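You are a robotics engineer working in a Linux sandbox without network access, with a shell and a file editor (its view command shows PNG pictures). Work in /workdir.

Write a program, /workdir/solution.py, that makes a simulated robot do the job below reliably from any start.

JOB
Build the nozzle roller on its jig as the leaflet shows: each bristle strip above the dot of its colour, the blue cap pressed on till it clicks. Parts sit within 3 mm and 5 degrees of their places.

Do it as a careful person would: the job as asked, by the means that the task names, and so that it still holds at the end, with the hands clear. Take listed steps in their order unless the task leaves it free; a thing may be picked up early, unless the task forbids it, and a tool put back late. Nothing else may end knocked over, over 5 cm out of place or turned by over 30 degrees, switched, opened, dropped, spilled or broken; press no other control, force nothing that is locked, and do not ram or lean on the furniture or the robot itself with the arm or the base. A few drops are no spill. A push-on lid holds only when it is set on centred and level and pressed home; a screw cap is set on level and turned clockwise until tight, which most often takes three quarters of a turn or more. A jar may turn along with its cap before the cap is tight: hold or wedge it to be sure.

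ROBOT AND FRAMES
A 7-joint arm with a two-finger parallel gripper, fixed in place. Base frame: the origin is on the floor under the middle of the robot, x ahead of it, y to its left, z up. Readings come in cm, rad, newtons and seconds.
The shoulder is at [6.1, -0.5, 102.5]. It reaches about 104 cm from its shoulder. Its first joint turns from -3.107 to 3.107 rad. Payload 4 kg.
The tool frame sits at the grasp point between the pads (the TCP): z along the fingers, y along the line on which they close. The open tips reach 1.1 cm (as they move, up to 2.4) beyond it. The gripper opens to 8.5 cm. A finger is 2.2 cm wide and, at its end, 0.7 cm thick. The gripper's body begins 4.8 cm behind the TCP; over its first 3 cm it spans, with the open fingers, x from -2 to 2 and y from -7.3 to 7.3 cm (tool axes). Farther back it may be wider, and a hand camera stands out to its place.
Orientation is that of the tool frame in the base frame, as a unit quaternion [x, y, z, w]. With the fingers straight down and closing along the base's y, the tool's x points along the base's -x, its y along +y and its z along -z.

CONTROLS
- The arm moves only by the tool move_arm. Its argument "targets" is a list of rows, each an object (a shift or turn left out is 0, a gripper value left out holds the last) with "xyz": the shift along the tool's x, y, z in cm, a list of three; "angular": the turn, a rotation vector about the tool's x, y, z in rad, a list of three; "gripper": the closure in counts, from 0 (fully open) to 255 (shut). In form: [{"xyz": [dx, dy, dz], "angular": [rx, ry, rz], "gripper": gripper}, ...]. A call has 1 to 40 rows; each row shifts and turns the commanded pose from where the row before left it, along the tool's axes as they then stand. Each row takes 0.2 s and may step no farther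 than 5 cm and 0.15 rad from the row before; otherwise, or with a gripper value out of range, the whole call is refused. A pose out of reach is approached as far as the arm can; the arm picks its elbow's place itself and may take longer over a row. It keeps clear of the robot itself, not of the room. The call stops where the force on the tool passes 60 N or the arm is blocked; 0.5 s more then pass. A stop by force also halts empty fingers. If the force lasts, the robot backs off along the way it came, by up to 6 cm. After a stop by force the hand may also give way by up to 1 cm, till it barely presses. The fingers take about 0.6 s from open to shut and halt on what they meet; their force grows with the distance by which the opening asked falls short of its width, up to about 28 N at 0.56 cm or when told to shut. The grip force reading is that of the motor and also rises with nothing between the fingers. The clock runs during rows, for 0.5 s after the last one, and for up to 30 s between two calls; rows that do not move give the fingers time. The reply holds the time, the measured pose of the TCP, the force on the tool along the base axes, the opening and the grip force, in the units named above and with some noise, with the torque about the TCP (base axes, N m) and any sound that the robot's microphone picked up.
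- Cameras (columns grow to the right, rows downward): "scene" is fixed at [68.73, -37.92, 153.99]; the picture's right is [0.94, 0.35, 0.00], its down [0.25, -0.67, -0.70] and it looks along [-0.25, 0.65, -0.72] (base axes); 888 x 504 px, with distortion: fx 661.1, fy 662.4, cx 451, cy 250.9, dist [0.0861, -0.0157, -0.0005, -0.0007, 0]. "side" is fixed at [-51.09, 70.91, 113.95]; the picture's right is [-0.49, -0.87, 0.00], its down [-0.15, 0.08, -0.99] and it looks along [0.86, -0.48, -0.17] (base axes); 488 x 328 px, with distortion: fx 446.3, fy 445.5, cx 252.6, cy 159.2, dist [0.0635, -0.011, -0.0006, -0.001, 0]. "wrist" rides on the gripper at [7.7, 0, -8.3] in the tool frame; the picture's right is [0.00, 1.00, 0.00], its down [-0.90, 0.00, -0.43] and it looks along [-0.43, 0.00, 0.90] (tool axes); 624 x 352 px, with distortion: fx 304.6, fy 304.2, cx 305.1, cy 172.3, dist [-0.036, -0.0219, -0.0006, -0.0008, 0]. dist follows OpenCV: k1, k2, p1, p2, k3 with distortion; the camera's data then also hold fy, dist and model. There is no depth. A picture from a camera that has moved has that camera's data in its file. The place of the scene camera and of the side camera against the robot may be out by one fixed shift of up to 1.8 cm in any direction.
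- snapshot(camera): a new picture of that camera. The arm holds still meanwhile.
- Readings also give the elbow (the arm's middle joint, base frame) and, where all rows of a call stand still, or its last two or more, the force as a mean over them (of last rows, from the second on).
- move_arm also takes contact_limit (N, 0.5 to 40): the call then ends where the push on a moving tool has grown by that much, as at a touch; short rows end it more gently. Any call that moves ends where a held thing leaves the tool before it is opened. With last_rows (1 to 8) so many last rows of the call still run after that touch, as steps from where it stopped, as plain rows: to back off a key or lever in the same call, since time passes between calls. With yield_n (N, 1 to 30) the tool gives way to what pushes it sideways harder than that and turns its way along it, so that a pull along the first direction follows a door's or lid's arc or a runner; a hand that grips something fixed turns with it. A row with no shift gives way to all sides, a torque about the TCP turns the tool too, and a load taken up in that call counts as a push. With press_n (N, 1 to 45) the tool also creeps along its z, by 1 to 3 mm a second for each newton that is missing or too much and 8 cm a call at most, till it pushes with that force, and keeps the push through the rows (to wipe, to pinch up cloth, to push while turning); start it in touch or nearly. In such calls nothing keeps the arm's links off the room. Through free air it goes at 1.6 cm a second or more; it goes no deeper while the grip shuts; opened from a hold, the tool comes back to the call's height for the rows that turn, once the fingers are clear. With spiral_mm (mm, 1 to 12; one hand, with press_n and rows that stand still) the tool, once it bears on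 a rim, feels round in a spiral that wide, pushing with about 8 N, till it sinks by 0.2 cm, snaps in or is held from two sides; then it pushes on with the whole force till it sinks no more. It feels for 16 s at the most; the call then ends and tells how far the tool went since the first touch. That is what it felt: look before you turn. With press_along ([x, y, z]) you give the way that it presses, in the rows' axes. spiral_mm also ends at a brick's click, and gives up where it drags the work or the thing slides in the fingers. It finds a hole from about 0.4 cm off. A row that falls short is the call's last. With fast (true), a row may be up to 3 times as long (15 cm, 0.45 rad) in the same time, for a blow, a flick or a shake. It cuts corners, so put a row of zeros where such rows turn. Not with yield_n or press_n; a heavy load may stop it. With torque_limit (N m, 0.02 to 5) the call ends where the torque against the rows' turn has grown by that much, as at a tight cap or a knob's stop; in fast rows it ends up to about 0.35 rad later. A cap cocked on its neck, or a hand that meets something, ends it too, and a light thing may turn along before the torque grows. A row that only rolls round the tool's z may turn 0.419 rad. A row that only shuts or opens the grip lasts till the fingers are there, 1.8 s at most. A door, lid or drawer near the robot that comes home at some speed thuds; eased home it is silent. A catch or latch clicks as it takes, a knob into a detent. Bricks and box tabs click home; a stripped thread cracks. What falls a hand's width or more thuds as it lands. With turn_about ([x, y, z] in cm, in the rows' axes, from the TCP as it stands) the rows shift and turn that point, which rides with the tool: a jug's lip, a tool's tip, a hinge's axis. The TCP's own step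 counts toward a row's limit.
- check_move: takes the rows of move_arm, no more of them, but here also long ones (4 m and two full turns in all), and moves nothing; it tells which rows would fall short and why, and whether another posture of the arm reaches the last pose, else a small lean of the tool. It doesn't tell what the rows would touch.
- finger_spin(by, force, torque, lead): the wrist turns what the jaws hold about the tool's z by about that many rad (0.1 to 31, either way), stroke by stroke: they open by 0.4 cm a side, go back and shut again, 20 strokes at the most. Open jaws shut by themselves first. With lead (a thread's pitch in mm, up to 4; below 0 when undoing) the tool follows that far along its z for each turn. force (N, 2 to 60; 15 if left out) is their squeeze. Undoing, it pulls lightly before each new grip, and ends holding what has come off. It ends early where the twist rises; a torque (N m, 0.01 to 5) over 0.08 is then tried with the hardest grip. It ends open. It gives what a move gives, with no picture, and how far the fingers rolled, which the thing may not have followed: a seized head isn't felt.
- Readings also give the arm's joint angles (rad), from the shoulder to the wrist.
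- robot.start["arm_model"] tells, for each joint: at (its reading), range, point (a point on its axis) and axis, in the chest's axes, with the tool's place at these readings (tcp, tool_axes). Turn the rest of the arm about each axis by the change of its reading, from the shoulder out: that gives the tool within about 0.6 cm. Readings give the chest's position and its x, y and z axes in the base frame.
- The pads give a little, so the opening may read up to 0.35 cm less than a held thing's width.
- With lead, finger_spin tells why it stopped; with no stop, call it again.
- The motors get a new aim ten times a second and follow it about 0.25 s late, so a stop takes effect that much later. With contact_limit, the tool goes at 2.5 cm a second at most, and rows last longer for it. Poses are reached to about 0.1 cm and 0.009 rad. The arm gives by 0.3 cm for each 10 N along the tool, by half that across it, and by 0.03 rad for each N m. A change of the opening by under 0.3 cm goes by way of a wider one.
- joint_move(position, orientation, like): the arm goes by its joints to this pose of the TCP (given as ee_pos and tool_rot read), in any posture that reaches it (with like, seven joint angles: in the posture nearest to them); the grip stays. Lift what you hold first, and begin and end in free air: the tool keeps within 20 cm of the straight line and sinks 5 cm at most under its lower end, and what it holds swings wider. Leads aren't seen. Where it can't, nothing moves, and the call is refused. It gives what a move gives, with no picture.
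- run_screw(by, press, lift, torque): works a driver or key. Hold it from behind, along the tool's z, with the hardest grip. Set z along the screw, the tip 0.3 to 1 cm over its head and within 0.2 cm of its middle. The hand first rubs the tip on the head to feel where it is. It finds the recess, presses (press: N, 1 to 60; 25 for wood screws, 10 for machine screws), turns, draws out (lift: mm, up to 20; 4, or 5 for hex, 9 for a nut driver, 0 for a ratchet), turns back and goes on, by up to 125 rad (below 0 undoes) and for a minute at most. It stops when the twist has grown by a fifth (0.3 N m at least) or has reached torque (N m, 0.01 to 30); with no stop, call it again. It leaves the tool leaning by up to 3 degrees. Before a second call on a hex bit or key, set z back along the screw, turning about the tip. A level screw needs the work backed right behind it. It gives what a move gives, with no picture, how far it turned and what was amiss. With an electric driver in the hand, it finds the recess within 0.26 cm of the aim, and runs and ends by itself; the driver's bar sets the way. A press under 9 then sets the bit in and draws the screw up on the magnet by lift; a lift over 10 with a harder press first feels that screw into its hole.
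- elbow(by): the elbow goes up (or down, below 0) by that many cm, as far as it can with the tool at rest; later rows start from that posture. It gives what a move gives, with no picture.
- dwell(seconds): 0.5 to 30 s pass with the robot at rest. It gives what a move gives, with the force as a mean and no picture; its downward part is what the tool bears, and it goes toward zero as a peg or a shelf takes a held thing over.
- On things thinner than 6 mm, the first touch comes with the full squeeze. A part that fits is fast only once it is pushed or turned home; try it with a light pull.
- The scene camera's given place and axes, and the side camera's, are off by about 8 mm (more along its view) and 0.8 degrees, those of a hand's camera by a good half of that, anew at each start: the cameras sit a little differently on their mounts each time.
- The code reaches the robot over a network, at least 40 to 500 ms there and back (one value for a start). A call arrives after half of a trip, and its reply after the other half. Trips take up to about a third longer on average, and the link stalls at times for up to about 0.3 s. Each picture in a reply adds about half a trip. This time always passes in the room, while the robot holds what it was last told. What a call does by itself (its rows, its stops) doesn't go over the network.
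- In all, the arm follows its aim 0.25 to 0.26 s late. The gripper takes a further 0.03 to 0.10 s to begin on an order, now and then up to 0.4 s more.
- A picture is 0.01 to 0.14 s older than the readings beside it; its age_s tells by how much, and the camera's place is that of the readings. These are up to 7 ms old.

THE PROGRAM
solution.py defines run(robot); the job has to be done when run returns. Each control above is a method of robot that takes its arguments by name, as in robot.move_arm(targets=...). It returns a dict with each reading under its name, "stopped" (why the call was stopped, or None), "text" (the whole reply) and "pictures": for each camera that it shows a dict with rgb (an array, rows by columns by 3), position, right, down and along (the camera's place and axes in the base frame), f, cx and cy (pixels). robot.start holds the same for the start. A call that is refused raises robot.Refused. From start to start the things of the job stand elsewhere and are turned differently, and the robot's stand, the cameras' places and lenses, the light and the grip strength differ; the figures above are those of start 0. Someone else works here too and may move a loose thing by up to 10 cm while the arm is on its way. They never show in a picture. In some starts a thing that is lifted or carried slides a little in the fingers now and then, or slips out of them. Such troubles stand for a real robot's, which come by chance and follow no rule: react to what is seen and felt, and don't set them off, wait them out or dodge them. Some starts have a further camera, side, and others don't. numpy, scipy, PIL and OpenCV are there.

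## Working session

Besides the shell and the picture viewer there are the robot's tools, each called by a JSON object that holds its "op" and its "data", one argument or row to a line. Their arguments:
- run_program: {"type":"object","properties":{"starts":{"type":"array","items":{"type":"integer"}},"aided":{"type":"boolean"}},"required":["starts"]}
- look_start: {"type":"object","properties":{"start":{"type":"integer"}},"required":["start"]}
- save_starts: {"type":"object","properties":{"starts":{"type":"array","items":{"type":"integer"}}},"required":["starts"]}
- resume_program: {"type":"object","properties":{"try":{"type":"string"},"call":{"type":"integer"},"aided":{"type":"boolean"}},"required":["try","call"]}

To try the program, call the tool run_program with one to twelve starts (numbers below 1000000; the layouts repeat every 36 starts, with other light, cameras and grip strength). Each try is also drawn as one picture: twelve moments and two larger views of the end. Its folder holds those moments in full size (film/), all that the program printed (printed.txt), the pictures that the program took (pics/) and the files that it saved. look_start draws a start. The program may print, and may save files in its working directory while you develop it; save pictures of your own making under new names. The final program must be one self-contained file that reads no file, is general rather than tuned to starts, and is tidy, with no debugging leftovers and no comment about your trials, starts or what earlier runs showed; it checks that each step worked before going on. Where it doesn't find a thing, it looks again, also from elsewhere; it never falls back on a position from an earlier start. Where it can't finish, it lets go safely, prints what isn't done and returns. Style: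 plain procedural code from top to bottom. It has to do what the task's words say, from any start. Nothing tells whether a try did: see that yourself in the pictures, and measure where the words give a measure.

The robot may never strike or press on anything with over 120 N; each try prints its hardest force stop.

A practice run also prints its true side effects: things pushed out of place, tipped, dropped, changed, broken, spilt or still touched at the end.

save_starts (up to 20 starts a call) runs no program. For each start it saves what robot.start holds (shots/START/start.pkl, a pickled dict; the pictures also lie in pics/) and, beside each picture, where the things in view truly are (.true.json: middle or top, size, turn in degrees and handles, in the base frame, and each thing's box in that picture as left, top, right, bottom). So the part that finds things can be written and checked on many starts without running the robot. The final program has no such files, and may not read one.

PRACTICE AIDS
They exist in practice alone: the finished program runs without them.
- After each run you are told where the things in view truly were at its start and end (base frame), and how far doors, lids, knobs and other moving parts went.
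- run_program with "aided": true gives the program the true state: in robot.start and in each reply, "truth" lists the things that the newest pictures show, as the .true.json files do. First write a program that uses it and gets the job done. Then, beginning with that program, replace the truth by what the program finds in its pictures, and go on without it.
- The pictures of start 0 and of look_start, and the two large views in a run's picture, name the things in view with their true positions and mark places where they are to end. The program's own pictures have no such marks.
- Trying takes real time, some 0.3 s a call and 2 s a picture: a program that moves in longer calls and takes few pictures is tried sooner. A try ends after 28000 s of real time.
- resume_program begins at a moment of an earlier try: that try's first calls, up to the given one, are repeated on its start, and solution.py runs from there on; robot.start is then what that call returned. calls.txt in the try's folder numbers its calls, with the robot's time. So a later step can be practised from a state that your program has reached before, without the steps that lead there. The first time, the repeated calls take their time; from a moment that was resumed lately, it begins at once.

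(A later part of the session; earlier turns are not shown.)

```bash
cd /workdir && cat src/40_room* src/50_move*
```

```text
# ---------------------------------------------------------------- room for the hand

def on_bench(points):
    """From the jig's frame (origin on the bench under the core, y toward the rack) to the base frame."""
    return np.asarray(points, float) @ job["axes"].T + job["origin"]


def in_jig(points):
    return (points - job["origin"]) @ job["axes"]


def block(middle, top, half=(0.0, 0.0), radius=0.0, slope=0.0, skew=0.0):
    """An obstacle in the jig's frame: a rectangle with a rounded margin, sheared along x with height and with y."""
    return {"middle": np.array([middle[0], middle[1], 0.0]), "half": np.array(half, float), "radius": radius,
            "top": top, "shear": np.array([[1, 0, 0], [skew, 1, 0], [slope, 0, 1]])}


def block_corners(thing):
    corners = lattice((-1, 1), (-1, 1), (0, 1)) * [*thing["half"], thing["top"]]
    return on_bench((corners[:, None] + circle(thing["radius"], 0, 12)[0]).reshape(-1, 3) @ thing["shear"] + thing["middle"])


def fingertip(opening):
    """How far the fingertips reach beyond the TCP."""
    return 2.42 - 5.715 * (1 - np.sqrt(1 - ((opening / 2 - 0.52) / 5.715) ** 2))


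def box_points(low, high, spacing=1.0):
    counts = np.maximum(np.ceil((np.array(high) - low) / spacing).astype(int) + 1, 2)
    points = lattice(*[np.linspace(a, b, n) for a, b, n in zip(low, high, counts)])
    return points[np.any(np.isclose(points, low) | np.isclose(points, high), 1)]


def finger_pieces(opening):
    """Point sets, in the tool frame, of the convex pieces of both fingers."""
    tip, inner = fingertip(opening), opening / 2
    pieces = [box_points([-1.1, inner, tip - 0.7], [1.1, inner + 0.75, tip]),
              box_points([-1.1, inner, tip - 3.8], [1.1, inner + 1.4, tip - 0.7]),
              box_points([-1.6, inner, tip - 5.5], [1.6, inner + 3.0, tip - 3.8]),
              box_points([-2.0, inner, tip - 7.0], [2.0, min(inner + 4.6, 7.4), tip - 5.5], 1.5)]
    return pieces + [piece * [1, -1, 1] for piece in pieces]


def hand_points(opening):
    span = 6.3 + 0.13 * opening
    body = [box_points([-2.0, -span, -9.5], [2.0, span, fingertip(opening) - 7.0], 1.6),
            box_points([-5.6, -2.0, -12.0], [-3.2, 2.0, -8.2], 1.5),
            box_points([3.6, -1.7, -12.5], [9.8, 1.7, -8.2], 1.5),
            box_points([3.0, -4.7, -16.6], [7.9, 4.7, -13.7], 1.7)]
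    wrist = [circle(3.9 if back < 21 else 5.0, -back, 20)[0] for back in np.arange(10, 35, 1.5)]
    return np.vstack(finger_pieces(opening) + body + wrist)


def distances(points, without=()):
    """Distance of each point (jig frame) from the nearest known obstacle."""
    x, y, z = np.moveaxis(points, -1, 0)
    least = np.inf
    for name, thing in job["blocks"].items():
        if name not in without:
            along, (skew, slope) = y - thing["middle"][1], thing["shear"][1:, 0]
            wide = np.abs(x - thing["middle"][0] - skew * along - slope * z) - thing["half"][0]
            long = np.abs(along) - thing["half"][1]
            least = np.minimum(least, past_corner(past_corner(wide, long) - thing["radius"], z - thing["top"]))
    return least


def past_corner(a, b):
    """Signed distance from a square corner, given those from its two sides."""
    return np.sqrt(np.maximum(a, 0) ** 2 + np.maximum(b, 0) ** 2) + np.minimum(np.maximum(a, b), 0)


def gap(pose, body, without=(), bench=True):
    """Least distance between the body's points (tool frame) at this pose and the known obstacles."""
    points = in_jig(placed(body, pose))
    return min(np.min(distances(points, without)), points[:, 2].min() if bench else np.inf)


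def resting(points):
    """The points (jig frame) let down onto the bench, the plate or the rack."""
    tops = [thing["top"] * np.all(np.abs(points - thing["middle"])[..., :2] < thing["half"], -1)
            for thing in (job["blocks"]["plate"], job["blocks"]["rack"])]
    return points * [1, 1, 0] + np.max(tops, 0)[..., None] * UP


def over_bench(points, margin):
    """Which of these points (jig frame) lie so far inside the bench's front edge and its near end."""
    return np.all(points[..., :2] > job["bench"] + margin, -1)


def measure_arm(start):
    model = start["arm_model"]
    joints = np.array(model["point"], float)
    job["shoulder"] = np.append(joints[0, :2], joints[1, 2]) + start["chest position"]
    job["links"] = [np.linalg.norm(a - b) for a, b in
                    ((joints[1], joints[3]), (joints[3], joints[5]), (joints[5], model["tcp"]))]
    job["wrist bend"] = model["range"][5][1]


def arm_shape(pose):
    """The wrist's distance from the shoulder and the forearm's direction in the tool frame, with the elbow up."""
    upper, fore, hand = job["links"]
    stretch = pose[0] - hand * pose[1][:, 2] - job["shoulder"]
    length = np.linalg.norm(stretch)
    dip = np.arccos(np.clip((length ** 2 + fore ** 2 - upper ** 2) / (2 * length * fore), -1, 1))
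    slope = np.arcsin(stretch[2] / length) - dip
    return length, (np.cos(slope) * toward(bearing_of(stretch)) + np.sin(slope) * UP) @ pose[1]


def spare_reach(pose):
    """How far the pose lies inside the arm's comfortable reach."""
    length, forearm = arm_shape(pose)
    bend = np.arccos(np.clip(forearm[2], -1, 1))
    return min(sum(job["links"][:2]) - 1.2 - length, length - 28, 30 * (job["wrist bend"] - 0.06 - bend))


def azimuth(position):
    return bearing_of(position - job["shoulder"])


def wrist_roll(pose):
    """The last joint's angle at this pose with the elbow straight up, if the tool does not lean sideways."""
    return wrap(bearing_of(pose[1][:, 1]) + np.pi / 2 - azimuth(pose[0]))


def strain(pose):
    """How awkward a pose is for the arm: near the end of its reach or of the wrist's roll, or with the wrist straight."""
    forearm, roll = arm_shape(pose)[1], wrist_roll(pose)
    twist = wrap(bearing_of(forearm) - roll)
    excess = [1 - spare_reach(pose), 4 * (max(abs(roll), abs(roll + twist)) - 2.6), 5 * (0.45 - np.hypot(*forearm[:2])),
              2 * (abs(twist) - 1.2)]
    return np.maximum(excess, 0).sum()


def crowding(pose, body):
    """The cost of coming down to this pose: the arm's strain, and how near the hand gets to other things."""
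    points = in_jig(placed(body, pose))
    room = distances(points + 0.3 * UP).min()
    if room < 0.15 or points[:, 2].min() < -0.25:
        return np.inf
    return strain(pose) + 3 * max(0.8 - room, 0)


# ---------------------------------------------------------------- moving

def send(rows, **options):
    """Runs the rows and tells whether they ran to their end."""
    for first in range(0, len(rows), 40):
        job["reply"] = job["robot"].move_arm(targets=rows[first:first + 40], **options)
        job["heard"] += " " + str(job["reply"].get("heard", ""))
        if job["reply"]["stopped"]:
            return False
    return True


def tool_pose():
    return np.array(job["reply"]["ee_pos"], float), Rotation.from_quat(job["reply"]["tool_rot"]).as_matrix()


def opening():
    return float(np.clip(job["reply"]["grip_width"], 0, 8.5))


def set_opening(width):
    job["taken"] = None
    send([{"gripper": int(np.clip(round(255 - 30 * width), 0, 255))}, {}])


def poses_between(start, goal, step, swing=0.0):
    """Poses after start up to goal; swing is the part of the turn that goes about the vertical."""
    rest = turn_of(start[1].T @ turn(-swing * UP) @ goal[1])
    count = np.ceil(max(np.linalg.norm(goal[0] - start[0]) / step, (abs(swing) + np.linalg.norm(rest)) / 0.13, 1))
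    return [(start[0] + share * (goal[0] - start[0]), turn(share * swing * UP) @ start[1] @ turn(share * rest))
            for share in np.arange(1, count + 1) / count]


def rows_along(poses):
    rows = []
    for before, after in zip([tool_pose()] + poses, poses):
        for a, b in itertools.pairwise([before] + poses_between(before, after, 4.5)):
            rows.append({"xyz": (a[1].T @ (b[0] - a[0])).tolist(), "angular": turn_of(a[1].T @ b[1]).tolist()})
    return rows


def shift(by, step=3.0, rest=0, **options):
    """Moves straight by this vector of the base frame without turning."""
    count = int(np.ceil(max(np.linalg.norm(by) / step, 1)))
    return send([{"xyz": (tool_pose()[1].T @ by / count).tolist()}] * count + [{}] * rest, **options)


def within_reach(pose):
    position = pose[0]
    for _ in range(40):
        if spare_reach((position, pose[1])) > -0.4 or arm_shape((position, pose[1]))[0] < 32:
            break
        position = position - 0.5 * toward(azimuth(position))
    return position, pose[1]


def route(goal, body):
    """The lowest clear way to the goal: up, across and down, never turning the last joint through its stop."""
    start = tool_pose()
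    roll = job["reply"]["joint angles"][6]
    roll += wrap(wrist_roll(start) - roll)
    swing = wrist_roll(goal) - roll + wrap(azimuth(goal[0]) - azimuth(start[0]))
    margins = min(gap(start, body) - 0.2, 1.8), 1.8, min(gap(goal, body) - 0.2, 1.8)
    best = -np.inf, None
    for height in (0, 8, 14, 19, 23, 26, 29, 32, 35, 39, 44):
        level = job["origin"][2] + height
        above = [(pose[0] + max(level - pose[0][2], 0) * UP, pose[1]) for pose in (start, goal)]
        legs = [poses_between(start, above[0], 2.0) if level > start[0][2] else [],
                poses_between(above[0], above[1], 2.5, swing),
                poses_between(above[1], goal, 2.0) if level > goal[0][2] else []]
        legs = [[within_reach(pose) for pose in leg] for leg in legs]
        near = np.linalg.norm(goal[0] - start[0]) < 8 and abs(swing) < 0.3
        wanted = [min(margins)] * 3 if near else margins
        spare = min(gap(pose, body) - margin for leg, margin in zip(legs, wanted) for pose in leg)
        if spare > best[0]:
            best = spare, sum(legs, [])
        if spare >= 0:
            break
    need(best[0] > -1.4, "there is no clear way for the hand")
    return best[1]


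def travel(goal, carried=np.zeros((0, 3))):
    """Goes to the pose by a clear way and comes to rest; tells whether it got there."""
    body = np.vstack([hand_points(opening()), carried])
    for _ in range(4):
        ran = send(rows_along(route(goal, body)) + [{}] * 3)
        if len(carried) and opening() < 0.2:
            return False
        position, axes = tool_pose()
        if ran and np.linalg.norm(position - goal[0]) < 0.4 and np.linalg.norm(turn_of(axes.T @ goal[1])) < 0.02:
            return True
    return False


def where(point):
    """The place of this point of the tool frame."""
    return placed(point, tool_pose())


def lower(point, height, step, limit):
    """Lowers this point of the tool frame to the height; tells whether it got there without a touch."""
    drop = where(point)[2] - height
    return drop <= 0 or shift(-drop * UP, step, contact_limit=limit)


def home_in(point, target, steps, limit):
    """Steps this point down onto the target, averaging out the arm's jitter; tells whether nothing was touched."""
    for done in range(steps):
        shares = np.array([1 / (done + 1), 1 / (done + 1), 1 / (steps - done)])
        if not shift((target - where(point)) * shares, 0.3, rest=1, contact_limit=limit):
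            return False
    return True


def slide_down(point, height, step):
    """Slides a guided part down to this height, easing whatever pushes it sideways."""
    for limit in (6, 9, 12):
        lower(point, height - 0.4, step, limit)
        note("slid", where(point)[2] - height, job["reply"]["ft_force"], opening())
        if where(point)[2] < height + 0.3 or opening() < 0.2:
            return
        shift(0.03 * np.array(job["reply"]["ft_force"]) * [1, 1, 0] + 0.1 * UP, rest=1)


def rise_to(height):
    """Goes straight up until the TCP is this high over the bench."""
    for _ in range(3):
        short = job["origin"][2] + height - where(ORIGIN)[2]
        if short > 0.3:
            shift(short * UP, 1.5, rest=2)


def put_back():
    """Sets a part that is still in the fingers down where it was taken."""
    if job["taken"] and opening() > 0.2:
        pose, carried = job["taken"]
        if travel(raised(pose, RACK_TOP + 1.5), carried):
            lower(ORIGIN, pose[0][2], 0.3, 5)
        set_opening(opening() + 1.4)


def withdraw(width):
    """Opens the fingers and draws them back along their length."""
    set_opening(width)
    shift(3 * (UP - tool_pose()[1][:, 2]), 1.0)


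def grasp(goal, width):
    """Comes down to this pose with the fingers so far apart and shuts them; tells whether they hold something."""
    set_opening(width)
    arrived = travel(raised(goal, 4))
    if arrived and not home_in(ORIGIN, goal[0], 3, 3):
        shift(0.15 * UP, rest=1)
    if arrived and where(ORIGIN)[2] < goal[0][2] + 0.45:
        send([{"gripper": 255}, {}, {}])
    note("gripped fallen", opening(), job["reply"]["ft_force"], where(ORIGIN) - goal[0], job["reply"]["joint angles"])
    if opening() < 0.25 or job["reply"]["grasp_force"] < 8:
        withdraw(width)
        return False
    return True


def spare_places():
    """Places (jig frame) near the jig that lie well inside the bench's edges."""
    places = lattice(np.arange(-17, 5, 2), np.arange(-15, 22, 3), [0])
    return places[over_bench(places, 5.5)]


def stand_on_bench(carried, axes):
    """Lowers what is carried onto a clear part of the bench, the tool tilted like these axes; tells whether it touched."""
    hand = hand_points(opening() + 1.6)
    foot = np.append((carried @ axes.T).mean(0)[:2], (np.vstack([hand, carried]) @ axes.T)[:, 2].min()) @ axes
    options = []
    for place, turned in itertools.product(spare_places(), turn(np.radians(np.arange(0, 360, 30))[:, None] * UP) @ axes):
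        goal = on_bench(place) - turned @ foot, turned
        options.append((strain(goal) + max(7 - distances(place), 0) + 0.05 * np.linalg.norm(goal[0] - where(ORIGIN))
                        + 0.2 * np.linalg.norm(turn_of(tool_pose()[1].T @ turned)), goal))
    options = sorted(options, key=lambda option: option[0])[:200]
    cost, goal = min(((cost + crowding(goal, hand), goal) for cost, goal in options), key=lambda option: option[0], default=(np.inf, None))
    need(cost < np.inf, "there is no clear place on the bench")
    note("! stand", cost, in_jig(goal[0]))
    return travel(raised(goal, 2.5), carried) and not lower(ORIGIN, goal[0][2] - 0.8, 0.2, 2.5)


def way_out(body):
    """The shortest way, as shifts from where they are, along which these points slide to a clear part of the bench."""
    steps = np.arange(-30, 30.1, 0.5)
    shifts = lattice(steps, steps, [0]).reshape(len(steps), -1, 3)
    middles = shifts + in_jig(body.mean(0))
    room = distances(shifts[:, :, None] + in_jig(body) + 0.3 * UP).min(2)
    safe = over_bench(middles, 5) & (np.linalg.norm(on_bench(middles) - job["shoulder"], axis=2) < sum(job["links"][:2]) + 2)
    toll = np.pad(3 + 60 * np.maximum(0.4 - room, 0) - 2 * safe, 1, constant_values=1e9)
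    cost = np.pad(np.where(safe & (room > 4), 0, 1e9), 1, constant_values=1e9)
    strides = np.hypot(*np.mgrid[-1:2, -1:2])
    for _ in steps:
        cost = np.minimum(cost, ndimage.grey_erosion(cost, structure=-strides) + toll)
    row = column = len(steps) // 2
    way = [ORIGIN]
    while 0 < cost[row + 1, column + 1] < 1e9:
        down, right = np.unravel_index(np.argmin(cost[row:row + 3, column:column + 3] + strides), (3, 3))
        row, column = row + down - 1, column + right - 1
        way.append(job["axes"] @ shifts[row, column])
    return np.array(way)


def drag_clear(body, tops):
    """Drags a part that leaves no room to grip it, the shut fingertips on one of its tops; tells whether they got there."""
    hand, best = hand_points(0), (-np.inf, None, None)
    for top in tops:
        way = way_out(body[np.linalg.norm(body - top, axis=1) < 4.5])
        for lean, side, heading in job["dice"].uniform(0, [0.75, 2 * np.pi, 2 * np.pi], (700, 3)):
            axes = turn(lean * toward(side)) @ hand_down(heading)
            press = top - axes @ (np.clip(-10 * axes[2], -1, 1) * [1.1, 0.75, 0] + fingertip(0) * UP), axes
            costs = (crowding((press[0] + step, axes), hand) for step in way[::2])
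            costs = list(itertools.takewhile(lambda cost: cost < 3, costs))
            if len(costs) > 1:
                leading = (top - body.mean(0)) @ unit(way[2 * len(costs) - 2])
                merit = min(len(costs), 8) + 0.5 * (len(costs) - len(way) / 2 + leading) - max(costs) - 2 * lean
                best = max(best, (merit, press, way[1:2 * len(costs) - 1]), key=lambda option: option[0])
    _, press, way = best
    if press is None:
        note("! no drag")
        return False
    note("! drag", best[0], in_jig(press[0]), way[-1] @ job["axes"], press[1][:, 2] @ job["axes"])
    set_opening(0)
    job["blocks"]["dragged"] = block(in_jig(press[0]), in_jig(body)[:, 2].max(), radius=1)
    touched = travel(raised(press, 3)) and not lower(ORIGIN, press[0][2] - 0.3, 0.2, 3)
    if touched:
        start = where(ORIGIN)
        send(rows_along([(start + step, tool_pose()[1]) for step in way]), press_n=4, press_along=(press[1].T @ -UP).tolist())
    del job["blocks"]["dragged"]
    shift(4 * UP, 1.0)
    return touched


def heading_now():
    return bearing_of(tool_pose()[1][:, 1]) - np.pi / 2


def hover(place, heading, width):
    """Brings the fingertips, this far apart, close over the place; tells whether they got there without a touch."""
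    tip = fingertip(width) * UP
    rise_to(in_jig(place)[2] + tip[2] + 2)
    set_opening(width)
    leaning = [turn(-lean * toward(azimuth(place) + np.pi / 2)) @ hand_down(heading) for lean in np.arange(0, 0.5, 0.05)]
    pose = max(((place + 2 * UP - axes @ tip, axes) for axes in leaning), key=lambda pose: min(spare_reach(pose), -0.3))
    need(travel(pose), "the hand did not get to the jig")
    return lower(tip, place[2] + 0.6, 0.3, 5) and home_in(tip, place + 0.4 * UP, 1, 4)


def feel_top(place, heading, width=0.0):
    """Lowers the fingertips onto the place; returns how far above it they touch (-1 for no touch)."""
    tip = fingertip(width) * UP
    if hover(place, heading, width) and lower(tip, place[2] - 0.6, 0.1, 3):
        return -1.0
    note("felt", where(tip) - place, job["reply"]["ft_force"])
    return where(tip)[2] - place[2]


def raw_picture():
    cam = camera_of(job["robot"].snapshot(camera="wrist")["pictures"]["wrist"])
    if "balance" not in job:
        job["balance"] = colour_balance(cam["rgb"])
    position, axes = tool_pose()
    fingers = sum(outline_mask(cam, piece @ axes.T + position) for piece in finger_pieces(opening()))
    return dict(cam, rgb=cam["rgb"] * job["balance"], pose=(position, axes),
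                free=cv2.dilate(fingers, np.ones((15, 15), np.uint8)) == 0)


def picture():
    return remounted(raw_picture(), job["mount"])


def view_pose(target, distance, axes):
    """The pose with these tool axes at which the camera looks at the target from this far."""
    along = np.array([-np.sin(CAMERA_TIP), 0, np.cos(CAMERA_TIP)])
    return target - axes @ (CAMERA_PLACE + distance * along), axes


def go_look(target, distance, heading, pitch):
    """Takes the camera to the possible view of the target that is nearest to the one asked for."""
    body = hand_points(opening())
    changes = lattice(np.radians(np.arange(-180, 180, 15)), np.radians(np.arange(-30, 21, 5)), (0, 4, 8, 14))
    tries = 0
    for aside, steeper, farther in sorted(changes, key=lambda c: abs(c[0]) + 2.5 * abs(c[1]) + 0.06 * c[2]):
        pose = view_pose(target, distance + farther, hand_down(heading + aside, np.pi / 2 - CAMERA_TIP - pitch - steeper))
        if spare_reach(pose) > 0.5 and abs(wrist_roll(pose)) < 2.8 and gap(pose, body) > 2.5:
            tries += 1
            if travel(pose) or tries == 3:
                return
    need(False, "there is no view that the arm can take")
```

```bash
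cd /workdir && cat src/70_strips* src/85_fallen* src/90_run*
```

```text
# ---------------------------------------------------------------- the bristle strips
# A strip's frame lies in the middle of the lower edge of its foot's back, x toward the bristles, z up.

def strip_body():
    return box_points([0, -FOOT_HALF, 0], [STRIP_DEPTH, FOOT_HALF, STRIP_LENGTH])


def strip_outline(lowest):
    """The edges that show from above and behind, down to this height on the strip."""
    top = STRIP_LENGTH
    pieces = [segment((0, -0.2, top), (0, 0.2, top), 6)]
    if lowest == 0:
        pieces.append(segment((0, -0.2, 0), (0, 0.2, 0), 6))
    for side in (-1, 1):
        pieces += [segment((FOOT_THICK, side * 0.29, top), (FOOT_THICK, side * 0.33, top), 3),
                   segment((0, side * FOOT_HALF, lowest + 0.9), (0, side * FOOT_HALF, top - 0.2), 14),
                   segment((0.05, side * FOOT_HALF, top), (0.12, side * FOOT_HALF, top), 2),
                   segment((0.4, side * WEB_HALF, top), (0.95, side * WEB_HALF, top), 4)]
    return joined(pieces)


def strip_grip(lean):
    """The tool's pose in the strip's frame: near the top, the pads on the bristles alone, so that they pass the core."""
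    return np.array([STRIP_DEPTH + max(-2.4 * np.sin(lean), 0), 0, STRIP_LENGTH - 0.6]), hand_down(0.0, lean)


def easiest_grip(stops):
    """The most upright grip with which the arm reaches the strip at all these poses."""
    return strip_grip(max(np.radians(np.arange(-12, 16, 3)), key=lambda lean: -2 * abs(lean) + min(
        1.0, *[spare_reach(chained(stop, strip_grip(lean))) for stop in stops])))


def match_strip(cam, colour, lowest, expected, changes, spread):
    """Finds the strip by its colour among the changes to the expected pose, then by its edges; None if it is not there."""
    top = STRIP_LENGTH
    on, off = [], []
    for side in (-1, 1):
        on += [segment((0, side * 0.25, lowest + 0.5), (0, side * 0.25, top - 0.5), 8),
               segment((-0.3, side * 0.32, top), (0.2, side * 0.32, top), 8)]
        off += [segment((0, side * 0.6, lowest + 0.5), (0, side * 0.6, top - 0.5), 8),
                segment((0.26, side * 0.36, top), (0.76, side * 0.36, top), 8)]
    if lowest == 0:
        on.append(segment((0, 0, 0.1), (0, 0, 3), 12))
        off.append(segment((0, 0, -3), (0, 0, -0.1), 12))
    strength = colour_map(cam, colour, 0.12) * np.tanh(np.ptp(cam["rgb"], axis=2) / 40)
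    pinch = chained(expected, (STRIP_PINCH, np.eye(3)))
    on, off = (sample(strength, overlays(cam, joined(pieces)[0] - STRIP_PINCH, pinch, changes)).mean(1) for pieces in (on, off))
    best = np.argmax(on - off - 0.04 * np.abs(changes[:, 2]))
    points, tangents = strip_outline(lowest)
    tinted = dict(cam, rgb=cam["rgb"] - 0.65 * cam["rgb"].mean(2, keepdims=True))
    found, share = fit_outline(tinted, (points - STRIP_PINCH, tangents), moved(pinch, changes[best]), np.array(spread))
    note("strip fit", lowest, on[best], off[best], share, chained(inverse(pinch), found)[0], turn_of(expected[1].T @ found[1]))
    return chained(found, (-STRIP_PINCH, np.eye(3))) if share > 0.4 and on[best] > 2 * off[best] + 0.15 else None


def strip_in_rack(colour, expected):
    changes = lattice(np.arange(-1.2, 1.21, 0.06), np.arange(-0.9, 0.91, 0.06), [0], [0], [0], [0])
    found = match_strip(picture(), colour, RACK_TOP, expected, changes, [0.2, 0.2, 0.02, 0.01, 0.003, 0.01])
    return found and (placed(STRIP_PINCH, found) - expected[1] @ STRIP_PINCH, expected[1])


def strip_in_hand(colour, held):
    """The strip's pose in the tool frame as the camera sees it, or None."""
    cam = picture()
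    changes = lattice(np.arange(-0.18, 0.19, 0.06), np.arange(-0.12, 0.13, 0.06), np.arange(-2.4, 1.21, 0.6),
                      [0], np.arange(-0.36, 0.361, 0.008), [0])
    found = match_strip(cam, colour, 0, chained(cam["pose"], held), changes, [0.06, 0.15, 0.12, 0.015, 0.03, 0.004])
    return found and chained(inverse(cam["pose"]), found)


def take_strip(index, slot):
    """Draws the strip out of the rack; returns its pose in the tool frame, or None."""
    colour, place = job["strips"][index]
    strip = on_bench(place + [0, 1.0, RACK_STRIP_TOP - STRIP_LENGTH]), job["axes"] @ turn(-np.pi / 2 * UP)
    grip = easiest_grip([strip, raised(strip, 6), raised(slot, 1), raised(slot, -STRIP_LENGTH)])
    set_opening(2.4)
    need(travel(raised(chained(strip, grip), 3.6)), "the hand did not get to the rack")
    strip = strip_in_rack(colour, strip)
    if strip is None:
        return None
    goal = chained(strip, grip)[0]
    shift(goal + 3.4 * UP - where(ORIGIN))
    if home_in(ORIGIN, goal, 2, 4):
        send([{"gripper": 255}, {}, {}])
    note("gripped", opening(), job["reply"]["ft_force"], where(ORIGIN) - goal)
    if not 0.25 < opening() < 0.65:
        set_opening(2.4)
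        shift(4 * UP, 1.0)
        return None
    held = chained(inverse(tool_pose()), strip)[0] * [1, 0, 1], inverse(grip)[1]
    job["blocks"].pop(f"strip {index}", None)
    job["taken"] = tool_pose(), placed(strip_body(), held)
    shift((RACK_TOP + 1.5) * UP, 1.0)
    return held


def take_up_slack(held, slack):
    """Stands a strip that hangs by its very end on the bench and slides the fingers down it; returns its new pose."""
    if stand_on_bench(placed(strip_body(), held), tool_pose()[1]):
        along = chained(tool_pose(), held)[1][:, 2]
        start = where(ORIGIN)
        send([{"gripper": 245}, {}])
        note("! eased", opening(), job["reply"]["grasp_force"], job["reply"]["ft_force"])
        shift(-slack * along, 0.3, contact_limit=25)
        note("! slid", opening(), job["reply"]["grasp_force"], job["reply"]["ft_force"], where(ORIGIN) - start)
        send([{"gripper": 255}, {}, {}])
        held = held[0] + (start - where(ORIGIN)) @ tool_pose()[1], held[1]
    shift(3 * UP, 1.0)
    return held


def start_strip(colour, held, slot, locate):
    """Brings the strip's lower end into the slot; returns its pose in the tool frame, or None if it is gone."""
    aims = (0, 0), (0, 0), (0.08, 0), (-0.08, 0), (0, 0.08), (0, -0.08), (0.16, 0), (-0.16, 0), (0.25, 0), (-0.25, 0)
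    for attempt, aim in enumerate(aims):
        aside = 0 if locate is strip_in_hand else 1.3 * (-1) ** attempt
        beside = moved(slot, np.array([1.3 + 0.5 * (attempt % 3), aside, 1.0, 0, 0, 0]))
        for _ in range(4):
            travel(chained(beside, inverse(held)), placed(strip_body(), held))
            held = locate(colour, held) if opening() > 0.2 else None
            if held is None:
                return None
            slack = placed(STRIP_LENGTH * UP, held)[2] + 0.6
            if locate is strip_in_hand and slack > 1.6:
                held = take_up_slack(held, slack)
            elif np.linalg.norm(turn_of(chained(tool_pose(), held)[1].T @ slot[1])) < 0.013:
                break
        target = slot[0] + aim @ toward(heading_now() + np.array([0, np.pi / 2]))
        shift(target + UP - where(held[0]), 0.7, rest=1)
        if home_in(held[0], target + 0.2 * UP, 3, 3):
            lower(held[0], target[2] - 1.3, 0.15, 3)
        if 0.3 < target[2] - where(held[0])[2] < 1.0:
            lower(held[0], target[2] - 1.3, 0.15, 4)
        depth = target[2] - where(held[0])[2]
        note("depth", depth, slot[1].T @ (where(held[0]) - target), slot[1].T @ job["reply"]["ft_force"])
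        if depth > 1.0:
            return held
        held = held[0] + tool_pose()[1].T @ (depth * UP), held[1]
        shift((1.0 + max(depth, 0)) * UP, 0.5)
    note("! put back")
    put_back()
    return None


def seat_strip(colour, held, slot, locate):
    """Lets the held strip down its slot as far as the hand has room; tells whether it is then felt to be seated."""
    held = start_strip(colour, held, slot, locate)
    left = 0.0
    if held:
        hand, seated = hand_points(opening() + 1.2), chained(raised(slot, CORE_FOOT - CORE_TOP), inverse(held))
        while locate is not strip_in_hand and left < 9 and gap(raised(seated, left), hand) < 0.8:
            left += 0.25
        slide_down(held[0], job["origin"][2] + CORE_FOOT + left, 0.4)
    set_opening(opening() + 1.6)
    top, heading = placed(np.array([STRIP_DEPTH - 0.1, 0, CORE_FOOT + STRIP_LENGTH - CORE_TOP]), slot), bearing_of(slot[1][:, 0])
    if left and hover(top + (left + 0.5) * UP, heading, 0.0):
        lower(fingertip(0) * UP, top[2] + 0.5, 0.5, 10)
    proud = feel_top(top, heading)
    need(proud < 0.25, f"a {colour} strip is stuck above its seat")
    return proud > -0.25


def square_strip(colour, slot):
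    """Pinches the tips of the seated strip's bristles, which sets it straight in its slot."""
    seated = raised(slot, CORE_FOOT - CORE_TOP)
    pinch = chained(moved(seated, np.array([0.3, 0, 1.0, 0, 0, 0])), easiest_grip([seated]))
    set_opening(1.6)
    need(travel(raised(pinch, 3)) and home_in(ORIGIN, pinch[0], 3, 4), f"a {colour} strip could not be checked")
    send([{"gripper": 255}, {}, {}])
    pinched = opening()
    note("squared", opening(), job["reply"]["ft_force"], gap(pinch, hand_points(1.6), [n for n in job["blocks"] if "strip" in n]))
    set_opening(1.6)
    rise_to(SHAFT_TOP + 4.5)
    need(pinched > 0.2, f"a {colour} strip is no longer in its slot")


# ---------------------------------------------------------------- finding a strip that has fallen

def rolled(strip, angle):
    """The strip turned about its length."""
    return chained(strip, (STRIP_MIDDLE - turn(angle * UP) @ STRIP_MIDDLE, turn(angle * UP)))


def strip_mass(cams, colour):
    """A strip's pose along the longest body of this colour that the pictures agree on, or None."""
    steps = np.arange(-32, 36, 0.4)
    cells = lattice(steps, steps, np.arange(0.4, 12, 0.5))
    tall = [name for name in job["blocks"] if name.startswith(("core", "shaft", "strip", "leaflet"))]
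    total, views = colour_votes(cams, colour, on_bench(cells), tall)
    solid = (total > np.maximum(0.7 * views, 1.4)) & over_bench(cells, -1.5)
    labels, count = ndimage.label(ndimage.binary_dilation(solid.reshape(len(steps), len(steps), -1)))
    bodies = [on_bench(cells[solid & (labels.ravel() == label + 1)]) for label in range(count)]
    body = max(bodies, key=lambda body: len(body) * min(np.linalg.norm(np.ptp(body, axis=0)), 10) ** 2, default=[])
    if len(body) < 20:
        return None
    along = np.linalg.svd(body - body.mean(0), full_matrices=False)[2][0]
    level = unit(np.cross(UP, along) + 1e-6)
    axes = np.column_stack([level, np.cross(along, level), along])
    note("mass", len(body), in_jig(body.mean(0)), along @ job["axes"], np.ptp(body @ axes, axis=0))
    return body.mean(0) - axes @ STRIP_MIDDLE, axes


def strip_cover(cam, pose, pixels, blur):
    """How much of each pixel the strip covers at this pose; the thin tips of its bristles hardly show."""
    outside = []
    for depth, half, inset in ((FOOT_THICK, FOOT_HALF, 0), (WEB_DEPTH, WEB_HALF, 0), (STRIP_DEPTH - 0.1, 0.17, BRISTLE_INSET)):
        corners = project(cam, placed(lattice((0, depth), (-half, half), (inset, STRIP_LENGTH - inset)), pose))
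        hull = corners[cv2.convexHull(corners.astype(np.float32), returnPoints=False)[:, 0]]
        normals = unit(np.roll(hull, -1, 0) - hull)[:, ::-1] * [1, -1]
        outside.append(np.max(pixels @ normals.T - np.sum(hull * normals, 1), 1))
    return 0.5 - 0.5 * np.tanh(np.min(outside, 0) / blur)


def fit_silhouette(cams, colour, start, pivot, spread):
    """Pulls the strip onto the pixels of its colour, moving it in the pivot's frame; returns its pose and the match."""
    maps = [cv2.morphologyEx(colour_map(cam, colour, 0.12), cv2.MORPH_CLOSE, np.ones((3, 3))) for cam in cams]
    change, spread = np.zeros(6), np.array(spread)

    def pose(change):
        return chained(moved(pivot, change), chained(inverse(pivot), start))

    for margin, blur, stride in ((2.5, 5.0, 13), (1.0, 2.0, 5), (0.5, 0.8, 2)):
        around = STRIP_MIDDLE + lattice(*[(-1, 1)] * 3) * (STRIP_MIDDLE + [0, FOOT_HALF, 0] + margin)
        views = []
        for cam, weights in zip(cams, maps):
            pixels = np.argwhere(outline_mask(cam, placed(around, pose(change))) * cam["free"])[::stride, ::-1]
            if len(pixels):
                views.append((cam, pixels, sample(cv2.GaussianBlur(weights, (0, 0), 0.85 * blur - 0.4), pixels)))
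        if not views:
            return start, 0.0
        seen = np.concatenate([view[2] for view in views])

        def cover(change):
            return np.concatenate([strip_cover(cam, pose(change), pixels, blur) for cam, pixels, _ in views])

        change = least_squares(lambda change: np.append(cover(change) - seen, change / spread), change,
                               x_scale=spread, ftol=1e-4, max_nfev=20).x
    return pose(change), np.minimum(cover(change), seen).sum() / (np.maximum(cover(change), seen).sum() + 20)


def ribbing(cams, strip):
    """How much more ribbed the strip looks where its bristles should be than where its foot should be."""
    lines = lattice((0.3, 0.5, 1.6, 1.9), [0], np.arange(0.5, STRIP_LENGTH - 0.5, 0.15))
    total = 0
    for cam in cams:
        pixels = project(cam, placed(lines, strip)).reshape(2, 2, -1, 2)
        steps = np.abs(np.diff(sample(np.log(cam["rgb"].max(2) + 10), pixels)))
        clear = sample(cam["free"], pixels).min((0, 1))[1:] > 0.9
        total += np.mean(np.minimum(steps, 0.15) * clear, (1, 2)) @ [-1, 1]
    return total / len(cams)


def unblocked(cams, body):
    """The pictures without the pixels of other strips and of what stands between the camera and these points."""
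    views = []
    for cam in cams:
        rays = in_jig(np.linspace(body, cam["position"], 40)[1:])
        names = [name for name in job["blocks"] if name.startswith(("strip", "fitted"))]
        for name, margin in (("core", 0.8), ("shaft", 0.8), ("leaflet", 0.8), ("rack", 0.0)):
            if distances(rays, set(job["blocks"]) - {name}).min() < margin:
                names.append(name)
        views.append(dict(cam, free=cv2.erode(unhidden(cam, names), np.ones((5, 5))) > 0))
    return [view for view in views if view["free"].mean() > 0.3]


def look_round(middle):
    """Close views of this point from all round it."""
    side, cams = np.sign(job["reply"]["joint angles"][6]), []
    for roll, pitch in ((2.3, 52), (0.8, 52), (0.0, 85), (-0.8, 52), (-2.3, 52)):
        go_look(middle, 24, azimuth(middle) + np.pi + side * roll, np.radians(pitch))
        cams.append(picture())
    return cams


def find_fallen(colour, cams):
    """The pose of the loose strip of this colour, from these overviews and close views all round it; or None."""
    for camera_at in ((5, -8), (4, 16), (-20, 0), (-16, -24), (-16, 24), (8, -22)):
        strip = strip_mass(cams, colour) if len(cams) > 3 else None
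        if strip:
            break
        cams = cams + [overview(camera_at)]
    if strip is None:
        return None
    close = look_round(placed(STRIP_MIDDLE, strip))
    strip = strip_mass(cams + close, colour) or strip
    for rolls in ((0,), (0, 1, 2, 3)):
        views = unblocked(close, placed(np.linspace(ORIGIN, STRIP_LENGTH * UP, 12) + STRIP_MIDDLE * [1, 0, 0], strip))
        pivot = placed(STRIP_MIDDLE, strip), strip[1]
        fits = [fit_silhouette(views, colour, rolled(strip, roll * np.pi / 2), pivot, [2, 2, 2, 0.5, 0.5, 0.5]) for roll in rolls]
        strip, match = max(fits, key=lambda fit: fit[1] + 2 * ribbing(views, fit[0]))
    note("fallen", match, ribbing(views, strip), in_jig(placed(STRIP_MIDDLE, strip)), strip[1][:, 2] @ job["axes"], strip[1][2, 0])
    return raised(strip, -0.1) if match > 0.45 else None


def strip_aslant(colour, held):
    """The pose in the tool frame of a strip that was picked up again, as the camera sees it, or None."""
    cam = picture()
    pinch = chained(cam["pose"], (1.5 * UP, np.eye(3)))
    strip, match = fit_silhouette([cam], colour, chained(cam["pose"], held), pinch, [0.003, 0.01, 0.003, 0.002, 0.2, 0.0005])
    note("aslant", match, chained(inverse(cam["pose"]), strip)[0] - held[0], turn_of(cam["pose"][1].T @ strip[1] @ held[1].T))
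    return chained(inverse(cam["pose"]), strip) if match > 0.3 else None


# ---------------------------------------------------------------- picking up a strip that has fallen

def fallen_grips(strip):
    """(strip, grip, width, slant, distance from the top) of the grips from above, with either end as the strip's top.

    The slant lies between the fingers and the strip's length; under a right angle, the camera is over the strip.
    """
    ends = strip, chained(strip, (STRIP_LENGTH * UP, turn([np.pi, 0, 0])))
    sides = ((0, 2 * WEB_HALF, 0.55), (np.pi / 2, STRIP_DEPTH, 0.22), (np.pi, 2 * FOOT_HALF, 0.0), (-np.pi / 2, STRIP_DEPTH, 0.22))
    slants = np.radians([0, 15, 30, 40, 50, 60, 75, 89, 105])
    for end, (side, width, beyond), slant, inset in itertools.product(ends, sides, slants, np.arange(1.4, 11, 1.5)):
        axes = hand_down(side + np.pi, slant)
        if (end[1] @ axes)[2, 2] < -0.55 and inset * np.cos(slant) < 4:
            corner = STRIP_MIDDLE - beyond * toward(side) + (STRIP_LENGTH / 2 - inset) * UP
            tool = corner + 1.1 * np.sign(np.cos(slant)) * axes[:, 0] - fingertip(width) * axes[:, 2]
            yield end, (tool, axes), width, slant, inset


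def plan_fallen(strip, slot, detour, chance, rolls=(0, 0.3, -0.3, 0.6, -0.6)):
    """Cost and choice of the best grip: one that takes the strip straight to its slot or, at the detour's cost, any other."""
    askew = wrap(4 * bearing_of(strip[1][2])) / 4 * (abs(strip[1][2, 2]) < 0.8)
    best = np.inf, None
    for roll in askew + np.array(rolls):
        for end, grip, width, slant, inset in fallen_grips(rolled(strip, roll)):
            cost, direct = detour + 0.15 * abs(inset - STRIP_LENGTH / 2) + abs(np.cos(slant)), False
            if slant < 0.9 and inset < 3 and abs(roll) < 0.45:
                high, low = (chained(raised(slot, height), grip) for height in (1, -3.5))
                if gap(low, hand_points(width + 1.2)) > 0.4 and gap(high, hand_points(width)) > 2:
                    unsure = 0.5 * (inset - 1.4) + 2 * (width > 2 and slant < 0.5)
                    cost, direct = min((cost, False), (strain(high) + strain(low) + unsure, True))
            cost += abs(roll - askew) + job["dice"].uniform(0, chance)
            for spare in (1.3, 0.6):
                if cost + strain(chained(end, grip)) < best[0]:
                    total = cost + 1.3 - spare + crowding(chained(end, grip), hand_points(width + spare))
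                    best = min(best, (total, (end, grip, width, spare, direct)), key=lambda plan: plan[0])
        if best[0] < 6:
            break
    return best


def lay_flat(held, slot, chance):
    """Lays the held strip on its side on a clear part of the bench, turned so that it can be taken to its slot."""
    places = spare_places() + 0.35 * UP
    flats = [rolled((on_bench(place) - axes @ STRIP_MIDDLE, axes), side) for place in places for side in (0, np.pi)
             for axes in turn(np.radians(np.arange(0, 360, 30))[:, None] * UP) @ turn([np.pi / 2, 0, 0])]
    hand, body = hand_points(opening() + 1.4), strip_body()
    options = []
    for flat, roll in itertools.product(flats, (0.0, 0.95, -0.95)):
        goal = chained(raised(rolled(flat, roll), abs(roll) + 0.1), inverse(held))
        if abs(goal[1][2, 1]) < 0.3 + abs(roll) / 2.5 and goal[1][2, 2] < -0.4:
            cost = strain(goal) + abs(roll) + max(4 - gap(flat, body, bench=False), 0) + job["dice"].uniform(0, chance)
            options.append((cost + 0.02 * np.linalg.norm(goal[0] - where(ORIGIN)), flat, goal))
    best = np.inf, job["taken"][0]
    for cost, flat, goal in sorted(options, key=lambda option: option[0])[:150]:
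        if cost < best[0] - 0.3:
            cost += crowding(raised(goal, 0.3), hand)
        if cost < best[0] - 0.3:
            best = min(best, (cost + min(plan_fallen(flat, slot, np.inf, 0, [0])[0], 12), goal), key=lambda option: option[0])
    note("lay", best[0], in_jig(best[1][0]), best[1][1][:, 2] @ job["axes"])
    if travel(raised(best[1], 3), placed(body, held)):
        lower(ORIGIN, best[1][0][2] - 0.2, 0.3, 3)
        job["laid"] = True
    withdraw(opening() + 1.6)


def take_fallen(colour, slot, chance):
    """Picks the strip up from wherever it fell; returns its pose in the tool frame, or None if it is not ready for the slot."""
    strip = find_fallen(colour, find_discs(list(DISCS)))
    if strip is None:
        return None
    cost, plan = plan_fallen(strip, slot, 10 if job.pop("laid", False) else 3.5, chance)
    if cost > 16:
        note("! no plan", cost)
        tops = placed(STRIP_MIDDLE + np.outer((-4.8, 0, 4.8), UP), strip)
        drag_clear(placed(strip_body(), strip), tops + 0.1 * UP)
        return None
    strip, grip, width, spare, direct = plan
    goal = chained(strip, grip)
    note("rescue", cost, width, spare, direct, grip[0], goal[1][:, 2] @ job["axes"])
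    job["blocks"]["fallen"] = block(in_jig(goal[0]), in_jig(placed(strip_body(), strip))[:, 2].max(), radius=1)
    holding = grasp(goal, width + spare)
    del job["blocks"]["fallen"]
    if not holding:
        return None
    offset = tool_pose()[1].T @ (goal[0] - where(ORIGIN)) * [1, 0, 1]
    held = inverse(grip)[0] + offset, inverse(grip)[1]
    job["taken"] = tool_pose(), placed(strip_body(), held)
    shift(4 * UP, 0.7)
    if direct and abs(opening() - width) < 0.25:
        return held
    if opening() > 0.2:
        lay_flat(held, slot, chance)
    return None


# ---------------------------------------------------------------- the job

def slot_of(index):
    """The pose of this strip with its lower end at the mouth of its slot."""
    direction = job["dots"][job["strips"][index][0]] + np.pi * (index % 2)
    return job["origin"] + STRIP_RADIUS * toward(direction) + CORE_TOP * UP, turn(direction * UP)


def fit_strips():
    for index, (colour, _) in enumerate(job["strips"]):
        slot, name, done = slot_of(index), f"strip {index}", False
        for attempt in range(14):
            if name in job["blocks"] and attempt < 3:
                held, locate = take_strip(index, slot), strip_in_hand
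            else:
                job["blocks"].pop(name, None)
                held, locate = take_fallen(colour, slot, 0.5 * max(attempt - 1, 0)), strip_aslant
            done = bool(held) and seat_strip(colour, held, slot, locate)
            if done:
                break
            note("! strip not in", attempt)
        need(done, f"a {colour} strip could not be fitted")
        job["blocks"][name] = block(in_jig(placed(STRIP_MIDDLE, slot)), CORE_TOP, radius=STRIP_DEPTH / 2)
        job["to do"].remove(f"{colour} strip")


def fit_discs():
    names = list(DISCS)
    find_discs(names)
    for index, name in enumerate(names):
        misses, done = [], False
        for _ in range(12):
            if name in job["blocks"]:
                held = take_disc(name)
            else:
                held = take_astray(name, names[index + 1:], misses)
            job["blocks"].pop(name, None)
            done = bool(held) and seat_disc(name, held)
            if done:
                break
        need(done, f"the {name} could not be fitted")
        job["to do"].remove(name)


def square_strips():
    for index in (0, 2, 1, 3):
        square_strip(job["strips"][index][0], slot_of(index))
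    job["to do"].remove("last check of the strips")


def clear_away():
    rise_to(SHAFT_TOP + 13)


def run(robot):
    job.clear()
    job.update(robot=robot, reply=robot.start, heard="", taken=None, dice=np.random.default_rng(0), mount=np.zeros(6))
    job["to do"] = ["yellow strip"] * 2 + ["green strip"] * 2 + list(DISCS) + ["last check of the strips"]
    try:
        measure_arm(robot.start)
        survey(calibrate(find_jig()))
        fit_strips()
        fit_discs()
        square_strips()
    except (RuntimeError, robot.Refused) as trouble:
        note("! stopped", trouble)
        print(f"Stopped: {trouble}.")
    for step in (put_back, clear_away):
        try:
            step()
        except (RuntimeError, robot.Refused) as trouble:
            print(f"While letting go: {trouble}.")
    print("Not done: " + ", ".join(job["to do"]) if job["to do"] else "The roller is built.")
```

```bash
cd /workdir && cat u50.py u47.py offline.py dev_s.py nb.sh sm.sh ed.py dev_foot.py
```

```text
from offline import *
import time,sys
log,job=pickle.load(open('/workdir/runs/026_start10/log.pkl','rb'))
M.job.clear(); M.job.update(job); M.job['bench']=np.array([-24.,-22]); M.note=lambda *a: print('  ',*[np.round(x,2) if isinstance(x,(np.ndarray,float)) else x for x in a])
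M.set_opening=lambda w:None; M.travel=lambda *a:False; M.shift=lambda *a,**k:None
slot=M.slot_of(2)
for p,d in [((0.9,4.97,1.6),(0.65,-0.75)),((7.56,5.3,0.4),(0.1,1)),((7.6,11,0.4),(0.05,1)),((7.6,-1,0.4),(0.05,1)),((-1,8.3,0.4),(1,0.02)),((3.5,0,1.6),(0,1)),((2,4,1.6),(1,-.2))]:
    a=M.turn(np.arctan2(d[1],d[0])*M.UP); a=M.job['axes']@np.column_stack([a[:,1],a[:,2],a[:,0]])
    strip=(M.on_bench(p)-a@M.STRIP_MIDDLE,a)
    t=time.time(); c=M.plan_fallen(strip,slot,3.5,0)[0]; print(p,d,round(c,1),round(time.time()-t,1)); t=time.time()
    tops=M.placed(M.STRIP_MIDDLE+np.outer((-4.8,0,4.8),M.UP),strip)
    M.drag_clear(M.placed(M.strip_body(),strip),tops+0.1*M.UP); print('   t',round(time.time()-t,1))
log,job=pickle.load(open('/workdir/runs/026_start18/log.pkl','rb'))
M.job.clear(); M.job.update(job); M.job['bench']=np.array([-24.,-22]); M.job['blocks'].pop('pulley',None)
for p in [(7.0,2.1,0),(7.0,0,0),(3.6,3.0,1.2),(-3,3,1.2),(0,8,0),(4.4,0,1.2)]:
    body=M.placed(M.disc_body('pulley'),(M.on_bench(p),np.eye(3))); M.plan_pick('pulley',M.on_bench(p))
    M.drag_clear(body,[np.append(body.mean(0)[:2], body[:, 2].max())])
from offline import *
import truth as T, time
def setup(n):
    o,R,parts,L=T.layout(n)
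    M.job.clear(); M.note=lambda *a:None
    st=pickle.load(open(f'shots/{n}/start.pkl','rb')); M.job.update(reply=st,origin=o,axes=R,dice=np.random.default_rng(0)); M.measure_arm(st)
    B={'core':M.block((0,0),14.2,radius=1.77),'plate':M.block((0,0),1.2,[5.5]*2),'shaft':M.block((0,0),18,radius=1.0),'rack':M.block((-4.5,13.5),3.6,(10.2,2.75)),
       'beyond':M.block((0,66),9,(60,30)),'tools':M.block((34,66),29.7,(30,30))}
    low,high=np.array([-20,23.5]),np.array([5.5,34.5])
    for index, side in enumerate(np.vstack([np.eye(2), -np.eye(2)])):
        B[f"tray wall {index}"] = M.block((low + high + side * (high - low)) / 2, 2.4,(1 - abs(side)) * (high - low) / 2, 0.45)
    if L is not None:
        x,y=((L['centre']-o)@R)[:2]; x-=4.4; sk=-np.radians(M.wrap(np.radians(L['yaw']+90)-np.arctan2(R[1,0],R[0,0]))*180/np.pi)
    else: x,y,sk=10,5,0
    B['leaflet']=M.block((x+6,y),29.7,(6,21.2),0,0.32,sk); B['wall']=M.block((x+43,y),150,(30,100))
    for k in range(4): B[f'strip {k}']=M.block(2.13*M.toward(k*np.pi/2),14.2,radius=1.15)
    M.job['blocks']=B
    for k,v in parts.items(): M.note_disc(k,M.in_jig(v))
    return parts,(x,y,L is not None)
if __name__=='__main__':
  for n in range(36):
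    parts,L=setup(n); out=[]
    for k in M.DISCS:
        if k not in parts: out.append(k[0]+'?'); continue
        got=[]; M.note=lambda *a:got.append(a[-1][0])
        M.plan_pick(k,parts[k]*[1,1,0]+72*M.UP); del M.job['blocks'][k]
        out.append(f"{k[0]}{M.in_jig(parts[k])[:2].round().astype(int).tolist()}:{got[0]:.1f}")
    print(n,np.round(L,1),' '.join(out))
import pickle,numpy as np,main as M
def load(run):
    log,job=pickle.load(open(f'/workdir/runs/{run}/log.pkl','rb'))
    M.job.clear(); M.job.update(job); M.note=lambda *a: print(*[np.round(x,3) if isinstance(x,(np.ndarray,float)) else x for x in a])
    cams={}; last=log[0][3]
    class R:
        def snapshot(s,camera): return s.r
    M.job['robot']=R()
    for n,name,k,r in log:
        if name=='snapshot':
            if k['camera']=='wrist':
                M.job['reply']=last; M.job['robot'].r=r; cams[n]=M.raw_picture(); cams[n]['opening']=M.opening()
        else: last=r
    return log,job,cams

_take_strip = take_strip
_done = set()
def take_strip(index, slot):
    first = index not in _done; _done.add(index)
    need(index == 0, 'test over')
    held = _take_strip(index, slot)
    if first and held:
        foot = job['blocks']['leaflet']['middle'][0] - 6
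        pose = on_bench([min(7.3, (5.5 + foot) / 2), -1.5, 2.0]), job['axes'] @ turn([-0.45, 0, 0]) @ turn(np.pi * UP)
        travel(chained(pose, inverse(held)), placed(strip_body(), held)); set_opening(2.0); rise_to(30)
        return None
    return held
#!/bin/bash
# brief event notes
for d in /workdir/runs/$1*; do echo $d | sed 's/.*\///'; grep '! \|fallen\|HEARD\|STOP\|CRASH\|rescue\|lay \|squared' $d/notes.txt | grep -v snap | sed 's/  */ /g; s/\[ /[/g' | sed -E 's/(gripped fallen [^]]*\][^]]*\]).*/\1/; s/^\[([0-9]+) [0-9]+s\]/\1/; s/([0-9]\.[0-9][0-9])[0-9]/\1/g' | cut -c1-120; done
#!/bin/bash
# compact anomaly summary of runs
for d in /workdir/runs/$1*; do python3 /workdir/sm.py $d; done
def sub(p,a,b):
    p='/workdir/src/'+p; s=open(p).read(); assert a in s,(p,a); open(p,'w').write(s.replace(a,b))
def between(p,a,b,new):
    p='/workdir/src/'+p; s=open(p).read(); i=s.index(a); j=s.index(b,i) if b else len(s); open(p,'w').write(s[:i]+new+s[j:])


import pickle as _pk, time as _tm, traceback as _tb
_notes = open('notes.txt', 'w')
def note(*a):
    f = lambda x: np.array2string(np.asarray(x), precision=3, suppress_small=True, max_line_width=300) if isinstance(x, (np.ndarray, float, np.floating)) else str(x)
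    print('[%d %.0fs]' % (_n[0], job['reply']['t']), *map(f, a), file=_notes, flush=True)
_n = [0]; _log = []
class _Spy:
    def __init__(s, r): s.r = r; s.start = r.start; s.Refused = r.Refused
    def __getattr__(s, name):
        def call(**k):
            _n[0] += 1
            r = getattr(s.r, name)(**k)
            _log.append((_n[0], name, k, r))
            if r.get('stopped') and 'changed by as much' not in r['stopped'] and 'it sank' not in r['stopped']: note('STOP', r['stopped'].split(';')[0][:120], in_jig(np.array(r['ee_pos'])).round(1))
            if r.get('heard'): note('HEARD', r['heard'])
            return r
        return call
_run = run
def run(robot):
    _log.append((0, 'start', {}, robot.start))
    try:
        _run(_Spy(robot))
    except Exception:
        print(_tb.format_exc()[-150:]); note('CRASH', _tb.format_exc())
    finally:
        _pk.dump((_log, {k: v for k, v in job.items() if k != 'robot'}), open('log.pkl', 'wb'))
```

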